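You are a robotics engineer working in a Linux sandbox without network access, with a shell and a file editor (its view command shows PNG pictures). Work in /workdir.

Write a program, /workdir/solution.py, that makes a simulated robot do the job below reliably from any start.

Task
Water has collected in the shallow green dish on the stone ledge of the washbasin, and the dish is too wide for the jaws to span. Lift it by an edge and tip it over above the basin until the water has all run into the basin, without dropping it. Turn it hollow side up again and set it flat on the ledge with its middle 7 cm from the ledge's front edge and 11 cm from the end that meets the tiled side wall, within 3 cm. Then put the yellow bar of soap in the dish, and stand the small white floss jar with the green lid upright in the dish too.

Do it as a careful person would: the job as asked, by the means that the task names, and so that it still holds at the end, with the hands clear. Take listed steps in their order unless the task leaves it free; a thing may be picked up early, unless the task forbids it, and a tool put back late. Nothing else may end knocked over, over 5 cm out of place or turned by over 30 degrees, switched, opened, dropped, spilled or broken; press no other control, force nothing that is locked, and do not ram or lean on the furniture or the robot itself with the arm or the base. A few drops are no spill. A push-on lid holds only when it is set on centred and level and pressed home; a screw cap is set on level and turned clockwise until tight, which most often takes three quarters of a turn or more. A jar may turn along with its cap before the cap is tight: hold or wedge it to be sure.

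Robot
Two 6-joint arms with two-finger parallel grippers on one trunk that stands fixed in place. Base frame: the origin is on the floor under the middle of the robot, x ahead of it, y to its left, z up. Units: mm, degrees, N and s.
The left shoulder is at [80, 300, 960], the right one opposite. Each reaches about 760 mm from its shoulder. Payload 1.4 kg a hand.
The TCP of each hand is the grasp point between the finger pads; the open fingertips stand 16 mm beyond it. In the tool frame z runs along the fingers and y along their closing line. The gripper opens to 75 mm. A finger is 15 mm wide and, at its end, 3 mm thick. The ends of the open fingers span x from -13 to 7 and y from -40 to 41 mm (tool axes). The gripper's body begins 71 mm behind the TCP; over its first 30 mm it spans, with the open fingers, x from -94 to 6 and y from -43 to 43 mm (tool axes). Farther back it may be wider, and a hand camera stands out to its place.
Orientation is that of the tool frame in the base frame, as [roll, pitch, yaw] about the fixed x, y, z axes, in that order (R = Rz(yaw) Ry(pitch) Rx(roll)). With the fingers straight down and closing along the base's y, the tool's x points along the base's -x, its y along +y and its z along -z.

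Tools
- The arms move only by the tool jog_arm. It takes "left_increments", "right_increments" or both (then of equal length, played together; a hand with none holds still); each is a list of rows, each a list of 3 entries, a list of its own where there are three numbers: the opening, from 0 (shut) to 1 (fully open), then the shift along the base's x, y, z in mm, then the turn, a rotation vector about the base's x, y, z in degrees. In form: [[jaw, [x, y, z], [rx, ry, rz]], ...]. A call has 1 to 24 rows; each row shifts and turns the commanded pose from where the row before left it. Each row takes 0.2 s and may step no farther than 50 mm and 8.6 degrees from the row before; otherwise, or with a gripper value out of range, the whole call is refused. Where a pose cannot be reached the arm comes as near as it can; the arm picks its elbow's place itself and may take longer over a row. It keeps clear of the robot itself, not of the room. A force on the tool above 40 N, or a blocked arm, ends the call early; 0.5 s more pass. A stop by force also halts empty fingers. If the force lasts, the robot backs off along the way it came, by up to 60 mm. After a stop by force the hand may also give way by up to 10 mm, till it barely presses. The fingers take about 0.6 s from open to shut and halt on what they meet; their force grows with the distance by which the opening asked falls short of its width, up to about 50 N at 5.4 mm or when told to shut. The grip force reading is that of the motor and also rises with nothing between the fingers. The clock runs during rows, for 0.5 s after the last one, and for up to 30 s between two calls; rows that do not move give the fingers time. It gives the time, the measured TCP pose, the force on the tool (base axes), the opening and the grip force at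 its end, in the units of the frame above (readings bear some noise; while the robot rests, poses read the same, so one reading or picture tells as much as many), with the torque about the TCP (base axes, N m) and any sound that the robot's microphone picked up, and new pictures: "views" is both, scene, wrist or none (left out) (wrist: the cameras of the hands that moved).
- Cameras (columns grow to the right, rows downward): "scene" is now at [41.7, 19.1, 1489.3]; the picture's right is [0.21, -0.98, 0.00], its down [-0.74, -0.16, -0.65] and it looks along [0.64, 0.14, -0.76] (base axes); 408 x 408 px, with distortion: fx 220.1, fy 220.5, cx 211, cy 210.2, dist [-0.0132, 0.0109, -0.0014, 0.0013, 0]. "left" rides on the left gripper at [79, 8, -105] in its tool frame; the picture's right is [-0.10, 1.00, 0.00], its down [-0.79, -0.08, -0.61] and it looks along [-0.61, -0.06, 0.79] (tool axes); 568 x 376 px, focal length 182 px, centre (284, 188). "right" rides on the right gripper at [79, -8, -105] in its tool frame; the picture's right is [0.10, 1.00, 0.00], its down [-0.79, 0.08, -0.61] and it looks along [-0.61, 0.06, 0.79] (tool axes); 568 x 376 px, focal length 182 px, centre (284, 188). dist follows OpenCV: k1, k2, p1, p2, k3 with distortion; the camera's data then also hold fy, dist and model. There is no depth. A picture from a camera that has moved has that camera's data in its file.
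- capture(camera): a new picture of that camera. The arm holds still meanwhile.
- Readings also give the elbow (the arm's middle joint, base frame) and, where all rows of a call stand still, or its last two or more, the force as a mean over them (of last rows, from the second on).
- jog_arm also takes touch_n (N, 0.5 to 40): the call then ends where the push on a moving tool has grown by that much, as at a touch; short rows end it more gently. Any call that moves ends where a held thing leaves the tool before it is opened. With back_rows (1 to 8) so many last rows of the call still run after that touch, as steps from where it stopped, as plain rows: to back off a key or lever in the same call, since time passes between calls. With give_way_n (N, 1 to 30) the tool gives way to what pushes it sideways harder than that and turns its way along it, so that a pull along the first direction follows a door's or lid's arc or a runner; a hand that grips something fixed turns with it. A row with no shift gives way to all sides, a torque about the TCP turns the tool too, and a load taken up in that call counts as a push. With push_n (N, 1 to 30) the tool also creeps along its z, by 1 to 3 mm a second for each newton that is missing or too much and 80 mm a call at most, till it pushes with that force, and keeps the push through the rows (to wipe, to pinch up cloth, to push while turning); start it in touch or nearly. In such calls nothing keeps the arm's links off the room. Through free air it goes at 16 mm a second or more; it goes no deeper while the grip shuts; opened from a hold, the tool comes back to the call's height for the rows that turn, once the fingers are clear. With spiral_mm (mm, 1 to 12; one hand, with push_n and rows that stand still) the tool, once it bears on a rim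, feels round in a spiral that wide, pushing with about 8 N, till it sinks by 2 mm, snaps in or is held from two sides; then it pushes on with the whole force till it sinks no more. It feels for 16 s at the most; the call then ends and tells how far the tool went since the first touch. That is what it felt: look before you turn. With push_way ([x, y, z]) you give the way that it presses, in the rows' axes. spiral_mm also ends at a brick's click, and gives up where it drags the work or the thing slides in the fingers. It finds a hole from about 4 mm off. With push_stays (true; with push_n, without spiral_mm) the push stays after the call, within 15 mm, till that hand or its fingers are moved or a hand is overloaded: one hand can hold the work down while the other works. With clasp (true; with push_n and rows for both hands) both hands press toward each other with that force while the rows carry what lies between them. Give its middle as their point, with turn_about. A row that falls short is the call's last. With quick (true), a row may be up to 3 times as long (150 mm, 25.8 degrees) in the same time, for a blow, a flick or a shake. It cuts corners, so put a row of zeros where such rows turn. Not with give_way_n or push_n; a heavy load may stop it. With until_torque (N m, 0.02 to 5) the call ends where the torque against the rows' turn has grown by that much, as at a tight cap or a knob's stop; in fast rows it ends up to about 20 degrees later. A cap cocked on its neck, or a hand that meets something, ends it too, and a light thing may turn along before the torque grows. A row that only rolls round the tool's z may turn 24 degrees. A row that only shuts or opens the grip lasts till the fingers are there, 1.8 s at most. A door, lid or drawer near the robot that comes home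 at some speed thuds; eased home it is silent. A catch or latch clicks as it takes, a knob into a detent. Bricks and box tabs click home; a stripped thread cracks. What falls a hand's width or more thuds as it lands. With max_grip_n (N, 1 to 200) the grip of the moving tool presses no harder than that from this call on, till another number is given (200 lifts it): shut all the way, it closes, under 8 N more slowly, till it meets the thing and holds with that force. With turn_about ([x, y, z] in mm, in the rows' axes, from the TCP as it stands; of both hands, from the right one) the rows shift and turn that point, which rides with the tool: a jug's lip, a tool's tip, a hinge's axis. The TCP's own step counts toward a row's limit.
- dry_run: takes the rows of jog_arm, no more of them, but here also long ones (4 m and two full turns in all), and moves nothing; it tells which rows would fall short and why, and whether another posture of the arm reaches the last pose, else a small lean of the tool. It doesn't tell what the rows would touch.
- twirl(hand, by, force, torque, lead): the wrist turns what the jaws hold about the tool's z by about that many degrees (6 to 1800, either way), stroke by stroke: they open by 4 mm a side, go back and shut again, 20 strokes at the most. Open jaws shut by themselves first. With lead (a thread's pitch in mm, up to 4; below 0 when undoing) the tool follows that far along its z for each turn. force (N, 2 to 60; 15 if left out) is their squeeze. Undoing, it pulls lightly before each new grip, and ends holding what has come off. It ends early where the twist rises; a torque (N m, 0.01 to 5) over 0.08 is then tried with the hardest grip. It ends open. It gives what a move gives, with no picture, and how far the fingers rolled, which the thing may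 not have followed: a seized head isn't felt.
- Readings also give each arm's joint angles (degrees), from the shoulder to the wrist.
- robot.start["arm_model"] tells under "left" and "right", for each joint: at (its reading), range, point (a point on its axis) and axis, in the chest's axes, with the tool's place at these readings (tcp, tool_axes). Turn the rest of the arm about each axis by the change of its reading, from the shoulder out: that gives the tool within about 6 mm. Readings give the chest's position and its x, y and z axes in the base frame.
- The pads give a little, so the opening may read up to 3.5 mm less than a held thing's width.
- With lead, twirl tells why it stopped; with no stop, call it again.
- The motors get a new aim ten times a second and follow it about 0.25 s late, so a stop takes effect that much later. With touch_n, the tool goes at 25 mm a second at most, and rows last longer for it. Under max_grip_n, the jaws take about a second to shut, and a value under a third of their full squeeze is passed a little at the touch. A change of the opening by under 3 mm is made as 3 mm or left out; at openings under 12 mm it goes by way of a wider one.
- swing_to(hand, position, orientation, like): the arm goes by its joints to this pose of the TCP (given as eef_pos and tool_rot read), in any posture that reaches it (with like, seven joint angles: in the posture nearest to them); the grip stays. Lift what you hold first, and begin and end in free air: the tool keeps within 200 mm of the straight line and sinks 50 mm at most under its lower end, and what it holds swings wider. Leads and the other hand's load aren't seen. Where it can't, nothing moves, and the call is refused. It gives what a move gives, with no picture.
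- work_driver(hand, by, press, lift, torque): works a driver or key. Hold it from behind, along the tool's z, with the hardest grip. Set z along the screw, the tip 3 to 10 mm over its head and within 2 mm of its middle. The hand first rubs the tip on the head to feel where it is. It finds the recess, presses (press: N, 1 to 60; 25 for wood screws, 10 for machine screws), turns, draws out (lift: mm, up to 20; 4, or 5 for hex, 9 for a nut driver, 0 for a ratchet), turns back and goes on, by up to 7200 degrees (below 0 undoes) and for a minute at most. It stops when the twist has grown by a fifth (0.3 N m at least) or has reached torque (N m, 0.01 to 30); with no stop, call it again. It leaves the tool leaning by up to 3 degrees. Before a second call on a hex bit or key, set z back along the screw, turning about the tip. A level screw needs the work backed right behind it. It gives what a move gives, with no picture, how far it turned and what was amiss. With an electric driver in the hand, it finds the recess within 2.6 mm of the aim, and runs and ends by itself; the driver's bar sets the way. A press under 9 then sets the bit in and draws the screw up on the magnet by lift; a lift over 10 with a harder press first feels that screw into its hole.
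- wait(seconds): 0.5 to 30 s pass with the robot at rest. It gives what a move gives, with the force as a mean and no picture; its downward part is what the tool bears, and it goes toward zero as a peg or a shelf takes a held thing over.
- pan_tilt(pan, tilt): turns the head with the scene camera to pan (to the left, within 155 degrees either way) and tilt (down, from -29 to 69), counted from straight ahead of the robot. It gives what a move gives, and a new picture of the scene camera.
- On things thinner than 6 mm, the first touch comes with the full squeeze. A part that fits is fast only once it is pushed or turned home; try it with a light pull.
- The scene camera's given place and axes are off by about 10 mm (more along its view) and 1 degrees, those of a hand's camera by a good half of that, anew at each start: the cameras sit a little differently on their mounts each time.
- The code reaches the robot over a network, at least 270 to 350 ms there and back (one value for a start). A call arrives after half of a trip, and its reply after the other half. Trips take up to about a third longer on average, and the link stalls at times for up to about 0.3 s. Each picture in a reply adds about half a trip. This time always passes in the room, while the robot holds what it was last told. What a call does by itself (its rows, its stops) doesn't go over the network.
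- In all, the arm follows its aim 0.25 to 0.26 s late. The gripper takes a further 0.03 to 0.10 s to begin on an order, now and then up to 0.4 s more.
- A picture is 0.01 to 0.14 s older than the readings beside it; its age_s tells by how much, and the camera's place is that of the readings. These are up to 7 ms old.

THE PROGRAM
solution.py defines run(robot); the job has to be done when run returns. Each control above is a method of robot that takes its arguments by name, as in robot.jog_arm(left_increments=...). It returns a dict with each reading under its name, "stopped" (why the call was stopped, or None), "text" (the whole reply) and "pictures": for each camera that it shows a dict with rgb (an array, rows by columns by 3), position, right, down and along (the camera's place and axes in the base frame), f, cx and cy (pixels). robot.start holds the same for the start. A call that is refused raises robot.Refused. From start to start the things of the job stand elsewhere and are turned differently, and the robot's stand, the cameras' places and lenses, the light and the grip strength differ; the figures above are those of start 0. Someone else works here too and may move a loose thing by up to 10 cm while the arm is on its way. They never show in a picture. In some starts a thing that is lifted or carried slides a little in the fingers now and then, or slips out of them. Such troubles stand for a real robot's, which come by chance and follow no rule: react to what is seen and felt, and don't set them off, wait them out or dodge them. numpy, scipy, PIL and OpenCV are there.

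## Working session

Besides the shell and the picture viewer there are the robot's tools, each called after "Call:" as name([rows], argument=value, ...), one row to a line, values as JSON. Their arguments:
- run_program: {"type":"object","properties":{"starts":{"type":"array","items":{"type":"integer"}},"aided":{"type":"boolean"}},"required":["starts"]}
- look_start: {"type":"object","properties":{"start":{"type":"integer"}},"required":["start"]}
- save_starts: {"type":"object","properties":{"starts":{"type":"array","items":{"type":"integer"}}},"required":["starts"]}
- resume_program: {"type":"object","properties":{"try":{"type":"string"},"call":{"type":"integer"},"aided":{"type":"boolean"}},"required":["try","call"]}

Start 0 reads:
time_s: 0.0
left_eef_pos: [399.5, 300.4, 884.6]
left_tool_rot: [-179.6, 0.5, 179.9]
left_contact_force: [-0.7, 1.1, -0.1]
left_moment: [-0.01, -0.02, -0.02]
left_gripper_width: 75.0
left_grip_force: 0.1
left_joint angles: [-0.2, 26.8, 0.0, 93.1, 59.6, 89.6, -0.3]
left_elbow: [199.1, 300.9, 1195.9]
right_eef_pos: [305.6, -300.3, 884.2]
right_tool_rot: [179.7, 0.1, 180.0]
right_contact_force: [0.0, -0.1, -0.1]
right_moment: [-0.02, 0.04, 0.01]
right_gripper_width: 75.0
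right_grip_force: 0.1
right_joint angles: [-0.2, 7.9, 0.0, 118.4, 53.6, 89.7, -0.3]
right_elbow: [116.1, -300.1, 1221.1]
chest position: [0.0, 0.0, 960.0]
chest axes: [[1.0, 0.0, 0.0], [0.0, 1.0, 0.0], [0.0, 0.0, 1.0]]
head pan, tilt: [12.2, 49.2]
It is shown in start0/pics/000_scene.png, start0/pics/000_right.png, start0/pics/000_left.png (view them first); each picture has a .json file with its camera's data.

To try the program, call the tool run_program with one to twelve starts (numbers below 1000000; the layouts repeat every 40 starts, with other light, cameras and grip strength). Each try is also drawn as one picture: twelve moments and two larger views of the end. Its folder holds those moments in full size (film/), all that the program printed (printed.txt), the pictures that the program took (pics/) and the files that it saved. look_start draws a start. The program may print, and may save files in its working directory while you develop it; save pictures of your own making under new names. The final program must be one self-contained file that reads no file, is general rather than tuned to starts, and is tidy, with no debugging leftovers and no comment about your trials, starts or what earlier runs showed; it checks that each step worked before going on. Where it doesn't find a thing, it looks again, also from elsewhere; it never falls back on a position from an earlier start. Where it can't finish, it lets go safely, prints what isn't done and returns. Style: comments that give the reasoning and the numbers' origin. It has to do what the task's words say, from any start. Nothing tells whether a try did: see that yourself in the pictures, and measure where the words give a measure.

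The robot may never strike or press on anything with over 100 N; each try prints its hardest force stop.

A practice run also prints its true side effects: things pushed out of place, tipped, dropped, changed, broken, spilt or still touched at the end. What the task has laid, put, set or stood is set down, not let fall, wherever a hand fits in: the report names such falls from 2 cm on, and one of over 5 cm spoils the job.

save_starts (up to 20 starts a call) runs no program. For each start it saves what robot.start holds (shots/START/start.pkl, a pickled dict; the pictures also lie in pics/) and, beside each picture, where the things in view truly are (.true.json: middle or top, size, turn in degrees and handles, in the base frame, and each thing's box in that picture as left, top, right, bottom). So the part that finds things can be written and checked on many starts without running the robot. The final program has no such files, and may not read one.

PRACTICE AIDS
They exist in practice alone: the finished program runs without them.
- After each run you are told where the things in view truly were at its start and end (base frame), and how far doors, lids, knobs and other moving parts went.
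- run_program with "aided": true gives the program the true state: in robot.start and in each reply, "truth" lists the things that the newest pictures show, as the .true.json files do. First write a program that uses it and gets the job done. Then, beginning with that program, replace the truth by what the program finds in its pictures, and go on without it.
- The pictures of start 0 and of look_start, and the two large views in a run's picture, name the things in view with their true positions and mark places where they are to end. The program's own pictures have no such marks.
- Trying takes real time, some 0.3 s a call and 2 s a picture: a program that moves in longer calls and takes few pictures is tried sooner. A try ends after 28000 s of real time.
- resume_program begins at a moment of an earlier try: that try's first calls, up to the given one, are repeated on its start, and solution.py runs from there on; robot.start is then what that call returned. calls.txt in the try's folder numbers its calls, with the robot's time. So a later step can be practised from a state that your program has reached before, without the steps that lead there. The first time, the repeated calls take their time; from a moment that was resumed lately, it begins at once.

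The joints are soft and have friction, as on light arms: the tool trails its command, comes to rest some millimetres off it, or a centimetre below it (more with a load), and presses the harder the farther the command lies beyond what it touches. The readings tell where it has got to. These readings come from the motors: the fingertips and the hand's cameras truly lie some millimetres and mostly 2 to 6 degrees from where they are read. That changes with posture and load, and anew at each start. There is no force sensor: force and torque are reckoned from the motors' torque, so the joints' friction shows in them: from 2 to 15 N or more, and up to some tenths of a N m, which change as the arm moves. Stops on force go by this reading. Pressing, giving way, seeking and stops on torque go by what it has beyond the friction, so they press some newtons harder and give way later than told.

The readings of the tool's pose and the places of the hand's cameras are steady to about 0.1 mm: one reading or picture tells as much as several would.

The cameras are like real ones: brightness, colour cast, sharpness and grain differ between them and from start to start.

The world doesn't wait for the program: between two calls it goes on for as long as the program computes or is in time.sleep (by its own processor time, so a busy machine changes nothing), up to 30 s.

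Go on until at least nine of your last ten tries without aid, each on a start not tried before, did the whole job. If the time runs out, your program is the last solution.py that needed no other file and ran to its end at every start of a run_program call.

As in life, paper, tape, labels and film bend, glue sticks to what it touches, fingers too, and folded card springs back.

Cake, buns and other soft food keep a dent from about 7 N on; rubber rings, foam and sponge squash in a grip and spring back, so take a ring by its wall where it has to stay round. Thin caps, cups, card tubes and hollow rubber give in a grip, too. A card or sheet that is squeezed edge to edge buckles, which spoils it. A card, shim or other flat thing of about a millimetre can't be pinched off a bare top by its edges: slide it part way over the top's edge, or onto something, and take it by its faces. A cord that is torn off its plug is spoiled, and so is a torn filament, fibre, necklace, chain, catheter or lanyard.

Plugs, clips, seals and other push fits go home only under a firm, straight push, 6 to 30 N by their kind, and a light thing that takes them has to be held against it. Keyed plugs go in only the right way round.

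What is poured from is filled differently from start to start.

```bash
cd /workdir; ls -laR . | head -50; for f in start0/pics/*.json; do echo $f; cat $f; echo; done; nproc; free -g; python3 -c "import cv2, scipy, numpy, sys; print(cv2.__version__, scipy.__version__, numpy.__version__, sys.version)"
```

```text
.:
total 16
drwxr-xr-x  4 agent agent 4096 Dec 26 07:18 .
drwxr-xr-x 22 root  root  4096 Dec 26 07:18 ..
drwxr-xr-x  2 agent agent 4096 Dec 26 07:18 pics
drwxr-xr-x  3 agent agent 4096 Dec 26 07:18 start0

./pics:
total 8
drwxr-xr-x 2 agent agent 4096 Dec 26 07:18 .
drwxr-xr-x 4 agent agent 4096 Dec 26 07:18 ..

./start0:
total 12
drwxr-xr-x 3 agent agent 4096 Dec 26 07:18 .
drwxr-xr-x 4 agent agent 4096 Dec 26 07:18 ..
drwxr-xr-x 2 agent agent 4096 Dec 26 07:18 pics

./start0/pics:
total 892
drwxr-xr-x 2 agent agent   4096 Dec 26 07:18 .
drwxr-xr-x 3 agent agent   4096 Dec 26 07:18 ..
-rw-r--r-- 1 agent agent    196 Jan  1  1970 000_left.json
-rw-r--r-- 1 agent agent 317645 Jan  1  1970 000_left.png
-rw-r--r-- 1 agent agent    193 Jan  1  1970 000_right.json
-rw-r--r-- 1 agent agent 325064 Jan  1  1970 000_right.png
-rw-r--r-- 1 agent agent    271 Jan  1  1970 000_scene.json
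-rw-r--r-- 1 agent agent 245283 Jan  1  1970 000_scene.png
start0/pics/000_left.json
{"position": [319.3, 308.8, 988.3], "right": [0.0987, 0.9951, -0.006], "down": [0.7808, -0.0737, 0.6204], "along": [0.6169, -0.0659, -0.7842], "f": 181.5, "cx": 284.0, "cy": 188.0, "age_s": 0.076}
start0/pics/000_right.json
{"position": [225.5, -308.7, 989.4], "right": [-0.098, 0.9952, 0.0062], "down": [0.7856, 0.0736, 0.6144], "along": [0.611, 0.0651, -0.789], "f": 181.5, "cx": 284.0, "cy": 188.0, "age_s": 0.073}
start0/pics/000_scene.json
{"position": [41.7, 19.1, 1489.3], "right": [0.2119, -0.9773, 0.0], "down": [-0.74, -0.1604, -0.6532], "along": [0.6384, 0.1384, -0.7572], "f": 220.1, "cx": 211.0, "cy": 210.2, "fy": 220.5, "dist": [-0.0132, 0.0109, -0.0014, 0.0013, 0], "model": "radial", "age_s": 0.093}
2
               total        used        free      shared  buff/cache   available
Mem:               3           0           3           0           0           3
Swap:              0           0           0
4.12.0 1.16.1 2.3.5 3.13.15 (main, Aug  5 2026, 12:25:43) [GCC 15.3.0]
```

View /workdir/start0/pics/000_scene.png

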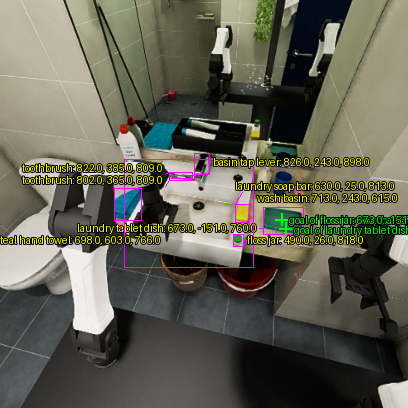

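View /workdir/start0/pics/000_right.png

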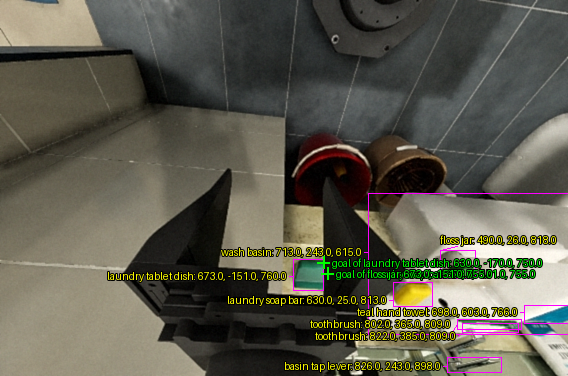

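View /workdir/start0/pics/000_left.png

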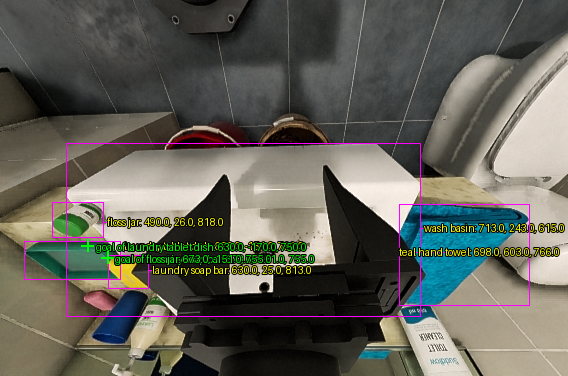

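Call:
save_starts(starts=[0,1,2,3,4,5,6,7,8,9,10,11,12,13,14,15,16,17,18,19])

```text
shots/0: start.pkl, pics/000_scene.true.json, pics/000_right.true.json, pics/000_left.true.json
shots/1: start.pkl, pics/000_scene.true.json, pics/000_right.true.json, pics/000_left.true.json
shots/2: start.pkl, pics/000_scene.true.json, pics/000_right.true.json, pics/000_left.true.json
shots/3: start.pkl, pics/000_scene.true.json, pics/000_right.true.json, pics/000_left.true.json
shots/4: start.pkl, pics/000_scene.true.json, pics/000_right.true.json, pics/000_left.true.json
shots/5: start.pkl, pics/000_scene.true.json, pics/000_right.true.json, pics/000_left.true.json
shots/6: start.pkl, pics/000_scene.true.json, pics/000_right.true.json, pics/000_left.true.json
shots/7: start.pkl, pics/000_scene.true.json, pics/000_right.true.json, pics/000_left.true.json
shots/8: start.pkl, pics/000_scene.true.json, pics/000_right.true.json, pics/000_left.true.json
shots/9: start.pkl, pics/000_scene.true.json, pics/000_right.true.json, pics/000_left.true.json
shots/10: start.pkl, pics/000_scene.true.json, pics/000_right.true.json, pics/000_left.true.json
shots/11: start.pkl, pics/000_scene.true.json, pics/000_right.true.json, pics/000_left.true.json
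shots/12: start.pkl, pics/000_scene.true.json, pics/000_right.true.json, pics/000_left.true.json
shots/13: start.pkl, pics/000_scene.true.json, pics/000_right.true.json, pics/000_left.true.json
shots/14: start.pkl, pics/000_scene.true.json, pics/000_right.true.json, pics/000_left.true.json
shots/15: start.pkl, pics/000_scene.true.json, pics/000_right.true.json, pics/000_left.true.json
shots/16: start.pkl, pics/000_scene.true.json, pics/000_right.true.json, pics/000_left.true.json
shots/17: start.pkl, pics/000_scene.true.json, pics/000_right.true.json, pics/000_left.true.json
shots/18: start.pkl, pics/000_scene.true.json, pics/000_right.true.json, pics/000_left.true.json
shots/19: start.pkl, pics/000_scene.true.json, pics/000_right.true.json, pics/000_left.true.json
```

Call:
look_start(start=1)

```text
time_s: 0.0
left_eef_pos: [397.8, 298.1, 884.1]
left_tool_rot: [-179.7, 0.2, 179.6]
left_contact_force: [-0.6, -0.2, 0.2]
left_moment: [0.0, 0.01, -0.02]
left_gripper_width: 75.1
left_grip_force: 0.1
left_joint angles: [0.2, 26.8, 0.0, 93.4, 59.6, 89.7, -0.2]
left_elbow: [199.0, 299.1, 1195.9]
right_eef_pos: [393.8, -299.9, 883.9]
right_tool_rot: [-179.6, -0.8, -179.6]
right_contact_force: [-0.4, -0.5, -1.0]
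right_moment: [-0.01, -0.01, -0.01]
right_gripper_width: 75.1
right_grip_force: 0.0
right_joint angles: [0.3, 26.9, 0.0, 93.4, 60.5, 90.4, -0.2]
right_elbow: [199.0, -299.0, 1195.9]
chest position: [0.1, -0.1, 960.2]
chest axes: [[1.0, 0.0, 0.0], [0.0, 1.0, 0.0], [0.0, 0.0, 1.0]]
head pan, tilt: [12.2, 49.6]
pictures: runs/002_start1/pics/000_scene.png, runs/002_start1/pics/000_right.png, runs/002_start1/pics/000_left.png
```

Call:
save_starts(starts=[20,21,22,23,24,25,26,27,28,29,30,31,32,33,34,35,36,37,38,39])

```text
shots/20: start.pkl, pics/000_scene.true.json, pics/000_right.true.json, pics/000_left.true.json
shots/21: start.pkl, pics/000_scene.true.json, pics/000_right.true.json, pics/000_left.true.json
shots/22: start.pkl, pics/000_scene.true.json, pics/000_right.true.json, pics/000_left.true.json
shots/23: start.pkl, pics/000_scene.true.json, pics/000_right.true.json, pics/000_left.true.json
shots/24: start.pkl, pics/000_scene.true.json, pics/000_right.true.json, pics/000_left.true.json
shots/25: start.pkl, pics/000_scene.true.json, pics/000_right.true.json, pics/000_left.true.json
shots/26: start.pkl, pics/000_scene.true.json, pics/000_right.true.json, pics/000_left.true.json
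shots/27: start.pkl, pics/000_scene.true.json, pics/000_right.true.json, pics/000_left.true.json
shots/28: start.pkl, pics/000_scene.true.json, pics/000_right.true.json, pics/000_left.true.json
shots/29: start.pkl, pics/000_scene.true.json, pics/000_right.true.json, pics/000_left.true.json
shots/30: start.pkl, pics/000_scene.true.json, pics/000_right.true.json, pics/000_left.true.json
shots/31: start.pkl, pics/000_scene.true.json, pics/000_right.true.json, pics/000_left.true.json
shots/32: start.pkl, pics/000_scene.true.json, pics/000_right.true.json, pics/000_left.true.json
shots/33: start.pkl, pics/000_scene.true.json, pics/000_right.true.json, pics/000_left.true.json
shots/34: start.pkl, pics/000_scene.true.json, pics/000_right.true.json, pics/000_left.true.json
shots/35: start.pkl, pics/000_scene.true.json, pics/000_right.true.json, pics/000_left.true.json
shots/36: start.pkl, pics/000_scene.true.json, pics/000_right.true.json, pics/000_left.true.json
shots/37: start.pkl, pics/000_scene.true.json, pics/000_right.true.json, pics/000_left.true.json
shots/38: start.pkl, pics/000_scene.true.json, pics/000_right.true.json, pics/000_left.true.json
shots/39: start.pkl, pics/000_scene.true.json, pics/000_right.true.json, pics/000_left.true.json
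```

```bash
cd /workdir; ls -R shots/0 runs; for f in shots/0/pics/*.true.json; do echo $f; cat $f; echo; done; python3 -c "
import pickle
d=pickle.load(open('shots/0/start.pkl','rb'))
for k,v in d.items():
    if k=='pictures':
        for c,p in v.items(): print(c,{a:(b if a!='rgb' else b.shape) for a,b in p.items()})
    else: print(k,repr(v))
"
```

```text
runs:
002_start1

runs/002_start1:
pics

runs/002_start1/pics:
000_left.json
000_left.png
000_right.json
000_right.png
000_scene.json
000_scene.png

shots/0:
pics
start.pkl

shots/0/pics:
000_left.json
000_left.png
000_left.true.json
000_right.json
000_right.png
000_right.true.json
000_scene.json
000_scene.png
000_scene.true.json
shots/0/pics/000_left.true.json
{"time_s": 0.0, "things": [{"name": "laundry tablet dish", "centre": [673.0, -151.0, 760.0], "size": [160.0, 110.0, 25.0], "yaw": 90.0, "tilt": 0, "foot_top_z": [748.0, 773.0], "box": [24, 241, 120, 279]}, {"name": "wash basin", "centre": [713.0, 243.0, 615.0], "size": [507.0, 482.0, 370.0], "yaw": 0.0, "tilt": 0, "foot_top_z": [430.0, 800.0], "box": [66, 143, 420, 316]}, {"name": "vanity ledge", "top": [750.0, -140.0, 748.0], "size": [320.0, 240.0], "yaw": 0.0}, {"name": "laundry soap bar", "centre": [630.0, 25.0, 813.0], "size": [80.0, 52.0, 26.0], "yaw": 0.0, "tilt": 0, "foot_top_z": [800.0, 826.0], "box": [108, 255, 148, 288]}, {"name": "floss jar", "centre": [490.0, 26.0, 818.0], "size": [33.0, 33.0, 36.0], "yaw": -160.0, "tilt": 0, "foot_top_z": [800.0, 836.0], "box": [52, 202, 103, 237]}, {"name": "toothbrush", "centre": [802.0, 365.0, 809.0], "size": [180.0, 14.0, 18.0], "yaw": 92.0, "tilt": 0, "foot_top_z": [800.0, 818.0]}, {"name": "basin tap lever", "centre": [826.0, 243.0, 898.0], "handles": [[767.0, 243.0, 898.0]], "moves": "turns", "axis": [0.0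, 1.0, 0.0], "pivot": [875.0, 243.0, 892.0], "now": -0.0, "shut_open": [0.0, 28.0]}, {"name": "toothbrush", "centre": [822.0, 385.0, 809.0], "size": [180.0, 14.0, 18.0], "yaw": 86.0, "tilt": 0, "foot_top_z": [800.0, 818.0]}, {"name": "teal hand towel", "centre": [698.0, 603.0, 766.0], "corners": [[839.0, 695.0, 762.0], [550.0, 701.0, 761.0], [561.0, 489.0, 754.0], [846.0, 510.0, 776.0]], "top_z": 786.0, "own_corners": [[543.0, 515.0, 747.0], [558.0, 515.0, 762.0], [561.0, 489.0, 754.0], [543.0, 521.0, 781.0]], "lies_open": 0.28, "box": [399, 204, 529, 305]}]}
shots/0/pics/000_right.true.json
{"time_s": 0.0, "things": [{"name": "laundry tablet dish", "centre": [673.0, -151.0, 760.0], "size": [160.0, 110.0, 25.0], "yaw": 90.0, "tilt": 0, "foot_top_z": [748.0, 773.0], "box": [293, 259, 323, 290]}, {"name": "wash basin", "centre": [713.0, 243.0, 615.0], "size": [507.0, 482.0, 370.0], "yaw": 0.0, "tilt": 0, "foot_top_z": [430.0, 800.0], "box": [368, 193, 568, 334]}, {"name": "vanity ledge", "top": [750.0, -140.0, 748.0], "size": [320.0, 240.0], "yaw": 0.0}, {"name": "laundry soap bar", "centre": [630.0, 25.0, 813.0], "size": [80.0, 52.0, 26.0], "yaw": 0.0, "tilt": 0, "foot_top_z": [800.0, 826.0], "box": [393, 282, 432, 306]}, {"name": "floss jar", "centre": [490.0, 26.0, 818.0], "size": [33.0, 33.0, 36.0], "yaw": -160.0, "tilt": 0, "foot_top_z": [800.0, 836.0], "box": [440, 250, 475, 278]}, {"name": "toothbrush", "centre": [802.0, 365.0, 809.0], "size": [180.0, 14.0, 18.0], "yaw": 92.0, "tilt": 0, "foot_top_z": [800.0, 818.0], "box": [457, 319, 521, 329]}, {"name": "basin tap lever", "centre": [826.0, 243.0, 898.0], "handles": [[767.0, 243.0, 898.0]], "moves": "turns", "axis": [0.0, 1.0, 0.0], "pivot": [875.0, 243.0, 892.0], "now": -0.0, "shut_open": [0.0, 28.0], "box": [447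, 357, 501, 372]}, {"name": "toothbrush", "centre": [822.0, 385.0, 809.0], "size": [180.0, 14.0, 18.0], "yaw": 86.0, "tilt": 0, "foot_top_z": [800.0, 818.0], "box": [462, 323, 518, 332]}, {"name": "teal hand towel", "centre": [698.0, 603.0, 766.0], "corners": [[839.0, 695.0, 762.0], [550.0, 701.0, 761.0], [561.0, 489.0, 754.0], [846.0, 510.0, 776.0]], "top_z": 786.0, "own_corners": [[543.0, 515.0, 747.0], [558.0, 515.0, 762.0], [561.0, 489.0, 754.0], [543.0, 521.0, 781.0]], "lies_open": 0.28, "box": [524, 305, 568, 323]}]}
shots/0/pics/000_scene.true.json
{"time_s": 0.0, "things": [{"name": "laundry tablet dish", "centre": [673.0, -151.0, 760.0], "size": [160.0, 110.0, 25.0], "yaw": 90.0, "tilt": 0, "foot_top_z": [748.0, 773.0], "box": [263, 207, 303, 234]}, {"name": "wash basin", "centre": [713.0, 243.0, 615.0], "size": [507.0, 482.0, 370.0], "yaw": 0.0, "tilt": 0, "foot_top_z": [430.0, 800.0], "box": [124, 159, 253, 267]}, {"name": "vanity ledge", "top": [750.0, -140.0, 748.0], "size": [320.0, 240.0], "yaw": 0.0}, {"name": "laundry soap bar", "centre": [630.0, 25.0, 813.0], "size": [80.0, 52.0, 26.0], "yaw": 0.0, "tilt": 0, "foot_top_z": [800.0, 826.0], "box": [235, 204, 249, 222]}, {"name": "floss jar", "centre": [490.0, 26.0, 818.0], "size": [33.0, 33.0, 36.0], "yaw": -160.0, "tilt": 0, "foot_top_z": [800.0, 836.0], "box": [233, 234, 243, 246]}, {"name": "toothbrush", "centre": [802.0, 365.0, 809.0], "size": [180.0, 14.0, 18.0], "yaw": 92.0, "tilt": 0, "foot_top_z": [800.0, 818.0], "box": [169, 175, 194, 180]}, {"name": "basin tap lever", "centre": [826.0, 243.0, 898.0], "handles": [[767.0, 243.0, 898.0]], "moves": "turns", "axis": [0.0, 1.0, 0.0], "pivot": [875.0, 243.0, 892.0], "now": -0.0, "shut_open": [0.0, 28.0], "box": [194, 153, 209, 174]}, {"name": "toothbrush",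 "centre": [822.0, 385.0, 809.0], "size": [180.0, 14.0, 18.0], "yaw": 86.0, "tilt": 0, "foot_top_z": [800.0, 818.0], "box": [169, 172, 192, 178]}, {"name": "teal hand towel", "centre": [698.0, 603.0, 766.0], "corners": [[839.0, 695.0, 762.0], [550.0, 701.0, 761.0], [561.0, 489.0, 754.0], [846.0, 510.0, 776.0]], "top_z": 786.0, "own_corners": [[543.0, 515.0, 747.0], [558.0, 515.0, 762.0], [561.0, 489.0, 754.0], [543.0, 521.0, 781.0]], "lies_open": 0.28, "box": [114, 188, 141, 220]}]}
stopped None
text 'time_s: 0.0\nleft_eef_pos: [399.5, 300.4, 884.6]\nleft_tool_rot: [-179.6, 0.5, 179.9]\nleft_contact_force: [-0.7, 1.1, -0.1]\nleft_moment: [-0.01, -0.02, -0.02]\nleft_gripper_width: 75.0\nleft_grip_force: 0.1\nleft_joint angles: [-0.2, 26.8, 0.0, 93.1, 59.6, 89.6, -0.3]\nleft_elbow: [199.1, 300.9, 1195.9]\nright_eef_pos: [305.6, -300.3, 884.2]\nright_tool_rot: [179.7, 0.1, 180.0]\nright_contact_force: [0.0, -0.1, -0.1]\nright_moment: [-0.02, 0.04, 0.01]\nright_gripper_width: 75.0\nright_grip_force: 0.1\nright_joint angles: [-0.2, 7.9, 0.0, 118.4, 53.6, 89.7, -0.3]\nright_elbow: [116.1, -300.1, 1221.1]\nchest position: [0.0, 0.0, 960.0]\nchest axes: [[1.0, 0.0, 0.0], [0.0, 1.0, 0.0], [0.0, 0.0, 1.0]]\nhead pan, tilt: [12.2, 49.2]'
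time_s 0.0
left_eef_pos [399.5, 300.4, 884.6]
left_tool_rot [-179.6, 0.5, 179.9]
left_contact_force [-0.7, 1.1, -0.1]
left_moment [-0.01, -0.02, -0.02]
left_gripper_width 75.0
left_grip_force 0.1
left_joint angles [-0.2, 26.8, 0.0, 93.1, 59.6, 89.6, -0.3]
left_elbow [199.1, 300.9, 1195.9]
right_eef_pos [305.6, -300.3, 884.2]
right_tool_rot [179.7, 0.1, 180.0]
right_contact_force [0.0, -0.1, -0.1]
right_moment [-0.02, 0.04, 0.01]
right_gripper_width 75.0
right_grip_force 0.1
right_joint angles [-0.2, 7.9, 0.0, 118.4, 53.6, 89.7, -0.3]
right_elbow [116.1, -300.1, 1221.1]
chest position [0.0, 0.0, 960.0]
chest axes [[1.0, 0.0, 0.0], [0.0, 1.0, 0.0], [0.0, 0.0, 1.0]]
head pan, tilt [12.2, 49.2]
scene {'position': array([  41.7,   19.1, 1489.3]), 'right': array([ 0.2119, -0.9773,  0.    ]), 'down': array([-0.74  , -0.1604, -0.6532]), 'along': array([ 0.6384,  0.1384, -0.7572]), 'f': 220.1, 'cx': 211.0, 'cy': 210.2, 'fy': 220.5, 'dist': array([-0.0132,  0.0109, -0.0014,  0.0013,  0.    ]), 'model': 'radial', 'age_s': 0.093, 'rgb': (408, 408, 3)}
right {'position': array([ 225.5, -308.7,  989.4]), 'right': array([-0.098 ,  0.9952,  0.0062]), 'down': array([0.7856, 0.0736, 0.6144]), 'along': array([ 0.611 ,  0.0651, -0.789 ]), 'f': 181.5, 'cx': 284.0, 'cy': 188.0, 'age_s': 0.073, 'rgb': (376, 568, 3)}
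left {'position': array([319.3, 308.8, 988.3]), 'right': array([ 0.0987,  0.9951, -0.006 ]), 'down': array([ 0.7808, -0.0737,  0.6204]), 'along': array([ 0.6169, -0.0659, -0.7842]), 'f': 181.5, 'cx': 284.0, 'cy': 188.0, 'age_s': 0.076, 'rgb': (376, 568, 3)}
arm_model {'left': {'at': [-0.24, 26.8, 0.0, 93.14, 59.56, 89.56, -0.33], 'range': [[-148.0, 173.0], [-88.0, 118.0], [0.0, 0.0], [2.0, 175.0], [-88.0, 88.0], [2.0, 178.0], [-118.0, 118.0]], 'point': [[60.0, 300.0, -40.9], [80.0, 300.1, 0.0], [80.0, 300.1, 0.0], [199.0, 300.6, 235.6], [441.3, 301.6, 165.3], [481.4, 301.8, 91.7], [442.2, 301.4, 56.0]], 'axis': [[0.0, 0.0, -1.0], [-0.0043, 1.0, 0.0], [0.0, 0.0, 0.0], [-0.0043, 1.0, 0.0], [-0.0043, 1.0, 0.0], [1.0, 0.0043, 0.0087], [-0.0087, 0.0077, 0.9999]], 'slides': [False, False, False, False, False, False, False], 'tcp': [399.4, 300.4, -75.3], 'tool_axes': [[-1.0, 0.0014, -0.0088], [0.0015, 1.0, -0.0077], [0.0087, -0.0077, -0.9999]]}, 'right': {'at': [-0.25, 7.94, 0.0, 118.41, 53.59, 89.67, -0.25], 'range': [[-148.0, 173.0], [-88.0, 118.0], [0.0, 0.0], [2.0, 175.0], [-88.0, 88.0], [2.0, 178.0], [-118.0, 118.0]], 'point': [[60.0, -300.0, -40.9], [80.0, -300.1, 0.0], [80.0, -300.1, 0.0], [116.5, -300.2, 261.5], [349.3, -301.2, 164.6], [388.9, -301.4, 90.6], [349.5, -301.0, 55.3]], 'axis': [[0.0, 0.0, 1.0], [0.0043, 1.0, 0.0], [0.0, 0.0, 0.0], [0.0043, 1.0, 0.0], [0.0043, 1.0, 0.0], [-1.0, 0.0043, -0.001], [0.001, 0.0058, -1.0]], 'slides': [False, False, False, False, False, False, False], 'tcp': [305.6, -300.3, -75.8], 'tool_axes': [[-1.0, -0.0001, -0.001], [-0.0001, 1.0, 0.0058], [0.001, 0.0058, -1.0]]}}
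```

```bash
cd /workdir; mkdir -p tools view; cat > tools/truths.py <<'E'
import json,pickle,glob
for s in range(40):
    T={}
    for c in ['scene','left','right']:
        for t in json.load(open(f'shots/{s}/pics/000_{c}.true.json'))['things']:
            T.setdefault(t['name'],t)
    d=pickle.load(open(f'shots/{s}/start.pkl','rb'))
    def f(n):
        t=T.get(n)
        if not t: return 'none'
        return f"{[int(x) for x in t.get('centre',t.get('top'))]} {[int(x) for x in t['size']]} y{t['yaw']:.0f}"
    print(s,'dish',f('laundry tablet dish'),'| soap',f('laundry soap bar'),'| jar',f('floss jar'),'| basin',f('wash basin'),'| ledge',f('vanity ledge'), d['right_eef_pos'], d['head pan, tilt'], [n for n in T if n not in ('laundry tablet dish','laundry soap bar','floss jar','wash basin','vanity ledge','toothbrush','basin tap lever','teal hand towel')])
E
python3 tools/truths.py
python3 - <<'E'
import pickle,cv2,numpy as np
ims=[]
for s in range(12):
    d=pickle.load(open(f'shots/{s}/start.pkl','rb'))
    ims.append(d['pictures']['scene']['rgb'][:408,:408])
    print(d['pictures']['scene']['rgb'].shape,d['pictures']['scene']['f'])
im=np.vstack([np.hstack(ims[i*4:i*4+4]) for i in range(3)])
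cv2.imwrite('view/a.png',im[:,:,::-1])
d=pickle.load(open(f'shots/0/start.pkl','rb'))
cv2.imwrite('view/b.png',cv2.resize(d['pictures']['scene']['rgb'][110:300,100:370,::-1],None,fx=5,fy=5,interpolation=cv2.INTER_CUBIC))
E
```

```text
0 dish [673, -151, 760] [160, 110, 25] y90 | soap [630, 25, 813] [80, 52, 26] y0 | jar [490, 26, 818] [33, 33, 36] y-160 | basin [713, 243, 615] [507, 482, 370] y0 | ledge [750, -140, 748] [320, 240] y0 [305.6, -300.3, 884.2] [12.2, 49.2] []
1 dish [722, -180, 760] [160, 110, 25] y90 | soap [680, 25, 813] [80, 52, 26] y0 | jar [560, 29, 818] [33, 33, 36] y-41 | basin [763, 243, 615] [507, 482, 370] y0 | ledge [800, -140, 748] [320, 240] y0 [393.8, -299.9, 883.9] [12.2, 49.6] []
2 dish [628, -103, 760] [160, 110, 25] y90 | soap [683, 29, 813] [80, 52, 26] y-176 | jar [551, 34, 818] [33, 33, 36] y46 | basin [713, 243, 615] [507, 482, 370] y0 | ledge [750, -140, 748] [320, 240] y0 [306.8, -300.4, 884.4] [12.4, 48.3] []
3 dish [620, -191, 760] [160, 110, 25] y90 | soap [630, 25, 813] [80, 52, 26] y0 | jar [512, 29, 818] [33, 33, 36] y106 | basin [713, 243, 615] [507, 482, 370] y0 | ledge [750, -140, 748] [320, 240] y0 [306.2, -302.3, 884.6] [7.4, 54.7] []
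4 dish [673, -86, 760] [160, 110, 25] y90 | soap [630, 75, 813] [80, 52, 26] y0 | jar [555, 86, 818] [33, 33, 36] y-64 | basin [713, 293, 615] [507, 482, 370] y0 | ledge [750, -90, 748] [320, 240] y0 [306.5, -300.2, 884.3] [4.6, 49.2] []
5 dish [749, -130, 760] [160, 110, 25] y90 | soap [630, 25, 813] [80, 52, 26] y0 | jar [483, 107, 818] [33, 33, 36] y10 | basin [713, 243, 615] [507, 482, 370] y0 | ledge [750, -140, 748] [320, 240] y0 [307.1, -302.2, 884.8] [13.4, 59.0] []
6 dish [673, -68, 760] [160, 110, 25] y90 | soap [601, 74, 813] [80, 52, 26] y-6 | jar [488, 126, 818] [33, 33, 36] y-90 | basin [713, 293, 615] [507, 482, 370] y0 | ledge [750, -90, 748] [320, 240] y0 [302.8, -302.3, 884.5] [12.1, 52.9] []
7 dish [719, -152, 760] [160, 110, 25] y90 | soap [630, -25, 813] [80, 52, 26] y0 | jar [491, -19, 818] [33, 33, 36] y156 | basin [713, 193, 615] [507, 482, 370] y0 | ledge [750, -190, 748] [320, 240] y0 [306.7, -302.4, 884.5] [4.9, 59.2] []
8 dish [676, -141, 760] [160, 110, 25] y90 | soap [630, 75, 813] [80, 52, 26] y0 | jar [517, 69, 818] [33, 33, 36] y31 | basin [713, 293, 615] [507, 482, 370] y0 | ledge [750, -90, 748] [320, 240] y0 [306.5, -302.3, 884.9] [13.4, 55.2] []
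9 dish [607, -177, 760] [160, 110, 25] y90 | soap [721, 29, 813] [80, 52, 26] y-11 | jar [542, 36, 818] [33, 33, 36] y-36 | basin [713, 243, 615] [507, 482, 370] y0 | ledge [750, -140, 748] [320, 240] y0 [306.4, -302.2, 884.5] [10.4, 56.5] []
10 dish [724, -223, 760] [160, 110, 25] y90 | soap [630, -25, 813] [80, 52, 26] y0 | jar [507, -32, 818] [33, 33, 36] y90 | basin [713, 193, 615] [507, 482, 370] y0 | ledge [750, -190, 748] [320, 240] y0 [304.7, -300.4, 884.2] [8.5, 61.0] []
11 dish [770, -139, 760] [160, 110, 25] y90 | soap [680, 25, 813] [80, 52, 26] y0 | jar [526, 22, 818] [33, 33, 36] y-75 | basin [763, 243, 615] [507, 482, 370] y0 | ledge [800, -140, 748] [320, 240] y0 [397.5, -302.8, 884.7] [-2.6, 50.0] []
12 dish [709, -180, 760] [160, 110, 25] y90 | soap [630, 25, 813] [80, 52, 26] y0 | jar [506, 34, 818] [33, 33, 36] y172 | basin [713, 243, 615] [507, 482, 370] y0 | ledge [750, -140, 748] [320, 240] y0 [307.3, -302.6, 884.7] [15.5, 57.4] []
13 dish [731, -162, 760] [160, 110, 25] y90 | soap [630, 25, 813] [80, 52, 26] y0 | jar [474, 97, 818] [33, 33, 36] y172 | basin [713, 243, 615] [507, 482, 370] y0 | ledge [750, -140, 748] [320, 240] y0 [308.2, -300.7, 885.0] [14.3, 61.2] []
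14 dish [694, -104, 760] [160, 110, 25] y90 | soap [630, 75, 813] [80, 52, 26] y0 | jar [487, 130, 818] [33, 33, 36] y171 | basin [713, 293, 615] [507, 482, 370] y0 | ledge [750, -90, 748] [320, 240] y0 [307.0, -302.2, 884.8] [-3.8, 46.6] []
15 dish [656, -31, 760] [160, 110, 25] y90 | soap [630, 75, 813] [80, 52, 26] y0 | jar [500, 84, 818] [33, 33, 36] y-16 | basin [713, 293, 615] [507, 482, 370] y0 | ledge [750, -90, 748] [320, 240] y0 [308.5, -299.9, 884.8] [9.3, 49.4] []
16 dish [704, -128, 760] [160, 110, 25] y90 | soap [668, 28, 813] [80, 52, 26] y6 | jar [473, 119, 818] [33, 33, 36] y-1 | basin [713, 243, 615] [507, 482, 370] y0 | ledge [750, -140, 748] [320, 240] y0 [307.6, -300.4, 884.4] [11.4, 58.0] []
17 dish [640, -155, 760] [160, 110, 25] y90 | soap [646, -22, 813] [80, 52, 26] y-13 | jar [518, -29, 818] [33, 33, 36] y34 | basin [713, 193, 615] [507, 482, 370] y0 | ledge [750, -190, 748] [320, 240] y0 [302.7, -297.7, 884.4] [5.6, 56.5] []
18 dish [636, -79, 760] [160, 110, 25] y90 | soap [630, 75, 813] [80, 52, 26] y0 | jar [555, 71, 818] [33, 33, 36] y36 | basin [713, 293, 615] [507, 482, 370] y0 | ledge [750, -90, 748] [320, 240] y0 [306.5, -299.8, 884.2] [9.2, 54.9] []
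19 dish [706, -145, 760] [160, 110, 25] y90 | soap [689, 77, 813] [80, 52, 26] y176 | jar [484, 125, 818] [33, 33, 36] y-104 | basin [713, 293, 615] [507, 482, 370] y0 | ledge [750, -90, 748] [320, 240] y0 [307.2, -302.2, 884.6] [-1.6, 48.7] []
20 dish [667, -194, 760] [160, 110, 25] y90 | soap [630, 25, 813] [80, 52, 26] y0 | jar [486, 44, 818] [33, 33, 36] y19 | basin [713, 243, 615] [507, 482, 370] y0 | ledge [750, -140, 748] [320, 240] y0 [306.8, -302.3, 884.8] [16.1, 56.0] []
21 dish [621, -85, 760] [160, 110, 25] y90 | soap [613, 77, 813] [80, 52, 26] y166 | jar [478, 169, 818] [33, 33, 36] y-159 | basin [713, 293, 615] [507, 482, 370] y0 | ledge [750, -90, 748] [320, 240] y0 [304.5, -300.7, 884.1] [2.1, 54.3] []
22 dish [649, -237, 760] [160, 110, 25] y90 | soap [627, -18, 813] [80, 52, 26] y-174 | jar [481, 49, 818] [33, 33, 36] y-161 | basin [713, 193, 615] [507, 482, 370] y0 | ledge [750, -190, 748] [320, 240] y0 [302.9, -300.6, 884.2] [4.8, 55.1] []
23 dish [705, -160, 760] [160, 110, 25] y90 | soap [680, 25, 813] [80, 52, 26] y0 | jar [601, 16, 818] [33, 33, 36] y3 | basin [763, 243, 615] [507, 482, 370] y0 | ledge [800, -140, 748] [320, 240] y0 [397.8, -299.1, 884.6] [3.2, 61.1] []
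24 dish [666, -195, 760] [160, 110, 25] y90 | soap [664, 25, 813] [80, 52, 26] y5 | jar [546, 23, 818] [33, 33, 36] y-55 | basin [713, 243, 615] [507, 482, 370] y0 | ledge [750, -140, 748] [320, 240] y0 [303.3, -302.7, 884.3] [9.1, 59.8] []
25 dish [718, -86, 760] [160, 110, 25] y90 | soap [537, 29, 813] [80, 52, 26] y-172 | jar [473, 130, 818] [33, 33, 36] y0 | basin [713, 243, 615] [507, 482, 370] y0 | ledge [750, -140, 748] [320, 240] y0 [306.3, -302.2, 884.6] [12.1, 59.8] []
26 dish [684, -90, 760] [160, 110, 25] y90 | soap [630, 25, 813] [80, 52, 26] y0 | jar [479, 50, 818] [33, 33, 36] y37 | basin [713, 243, 615] [507, 482, 370] y0 | ledge [750, -140, 748] [320, 240] y0 [306.7, -302.7, 885.0] [7.6, 49.9] []
27 dish [694, -124, 760] [160, 110, 25] y90 | soap [630, 25, 813] [80, 52, 26] y0 | jar [512, 35, 818] [33, 33, 36] y134 | basin [713, 243, 615] [507, 482, 370] y0 | ledge [750, -140, 748] [320, 240] y0 [306.7, -302.2, 884.9] [15.2, 54.3] []
28 dish [669, -120, 760] [160, 110, 25] y90 | soap [648, 77, 813] [80, 52, 26] y171 | jar [517, 79, 818] [33, 33, 36] y-49 | basin [713, 293, 615] [507, 482, 370] y0 | ledge [750, -90, 748] [320, 240] y0 [303.3, -302.5, 884.4] [1.8, 58.0] []
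29 dish [713, -139, 760] [160, 110, 25] y90 | soap [680, -25, 813] [80, 52, 26] y0 | jar [547, -21, 818] [33, 33, 36] y-14 | basin [763, 193, 615] [507, 482, 370] y0 | ledge [800, -190, 748] [320, 240] y0 [398.9, -297.1, 884.2] [7.8, 43.8] []
30 dish [708, -180, 760] [160, 110, 25] y90 | soap [568, 29, 813] [80, 52, 26] y10 | jar [481, 45, 818] [33, 33, 36] y74 | basin [713, 243, 615] [507, 482, 370] y0 | ledge [750, -140, 748] [320, 240] y0 [305.6, -302.6, 884.6] [7.9, 54.2] []
31 dish [680, -120, 760] [160, 110, 25] y90 | soap [680, 25, 813] [80, 52, 26] y0 | jar [527, 37, 818] [33, 33, 36] y129 | basin [763, 243, 615] [507, 482, 370] y0 | ledge [800, -140, 748] [320, 240] y0 [396.4, -299.7, 884.2] [3.7, 51.9] []
32 dish [723, -119, 760] [160, 110, 25] y90 | soap [652, 34, 813] [80, 52, 26] y3 | jar [493, 15, 818] [33, 33, 36] y97 | basin [713, 243, 615] [507, 482, 370] y0 | ledge [750, -140, 748] [320, 240] y0 [306.6, -301.3, 884.5] [13.2, 48.6] []
33 dish [664, -201, 760] [160, 110, 25] y90 | soap [693, -18, 813] [80, 52, 26] y178 | jar [484, 10, 818] [33, 33, 36] y108 | basin [713, 193, 615] [507, 482, 370] y0 | ledge [750, -190, 748] [320, 240] y0 [305.9, -302.3, 884.7] [6.8, 57.3] []
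34 dish [644, -184, 760] [160, 110, 25] y90 | soap [535, 30, 813] [80, 52, 26] y-2 | jar [486, 96, 818] [33, 33, 36] y-161 | basin [713, 243, 615] [507, 482, 370] y0 | ledge [750, -140, 748] [320, 240] y0 [305.4, -302.3, 884.4] [10.1, 55.0] []
35 dish [723, -107, 760] [160, 110, 25] y90 | soap [680, 25, 813] [80, 52, 26] y0 | jar [530, 65, 818] [33, 33, 36] y138 | basin [763, 243, 615] [507, 482, 370] y0 | ledge [800, -140, 748] [320, 240] y0 [396.6, -302.7, 884.4] [-5.9, 52.0] []
36 dish [743, -117, 760] [160, 110, 25] y90 | soap [630, 25, 813] [80, 52, 26] y0 | jar [485, 78, 818] [33, 33, 36] y47 | basin [713, 243, 615] [507, 482, 370] y0 | ledge [750, -140, 748] [320, 240] y0 [306.3, -300.1, 884.2] [12.6, 53.5] []
37 dish [733, -196, 760] [160, 110, 25] y90 | soap [622, 34, 813] [80, 52, 26] y-2 | jar [478, 19, 818] [33, 33, 36] y-9 | basin [713, 243, 615] [507, 482, 370] y0 | ledge [750, -140, 748] [320, 240] y0 [306.2, -302.5, 884.5] [10.1, 48.7] []
38 dish [675, -46, 760] [160, 110, 25] y90 | soap [694, 75, 813] [80, 52, 26] y-178 | jar [549, 68, 818] [33, 33, 36] y155 | basin [713, 293, 615] [507, 482, 370] y0 | ledge [750, -90, 748] [320, 240] y0 [307.0, -302.6, 884.8] [5.1, 50.5] []
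39 dish [658, -74, 760] [160, 110, 25] y90 | soap [630, 75, 813] [80, 52, 26] y0 | jar [501, 73, 818] [33, 33, 36] y-165 | basin [713, 293, 615] [507, 482, 370] y0 | ledge [750, -90, 748] [320, 240] y0 [305.9, -302.6, 884.7] [2.6, 62.1] []
(408, 408, 3) 220.1
(408, 408, 3) 181.5
(408, 408, 3) 203.2
(408, 408, 3) 207.2
(408, 408, 3) 198.6
(408, 408, 3) 168.7
(408, 408, 3) 199.9
(408, 408, 3) 193.9
(408, 408, 3) 179.5
(408, 408, 3) 216.0
(408, 408, 3) 203.2
(408, 408, 3) 179.9
```

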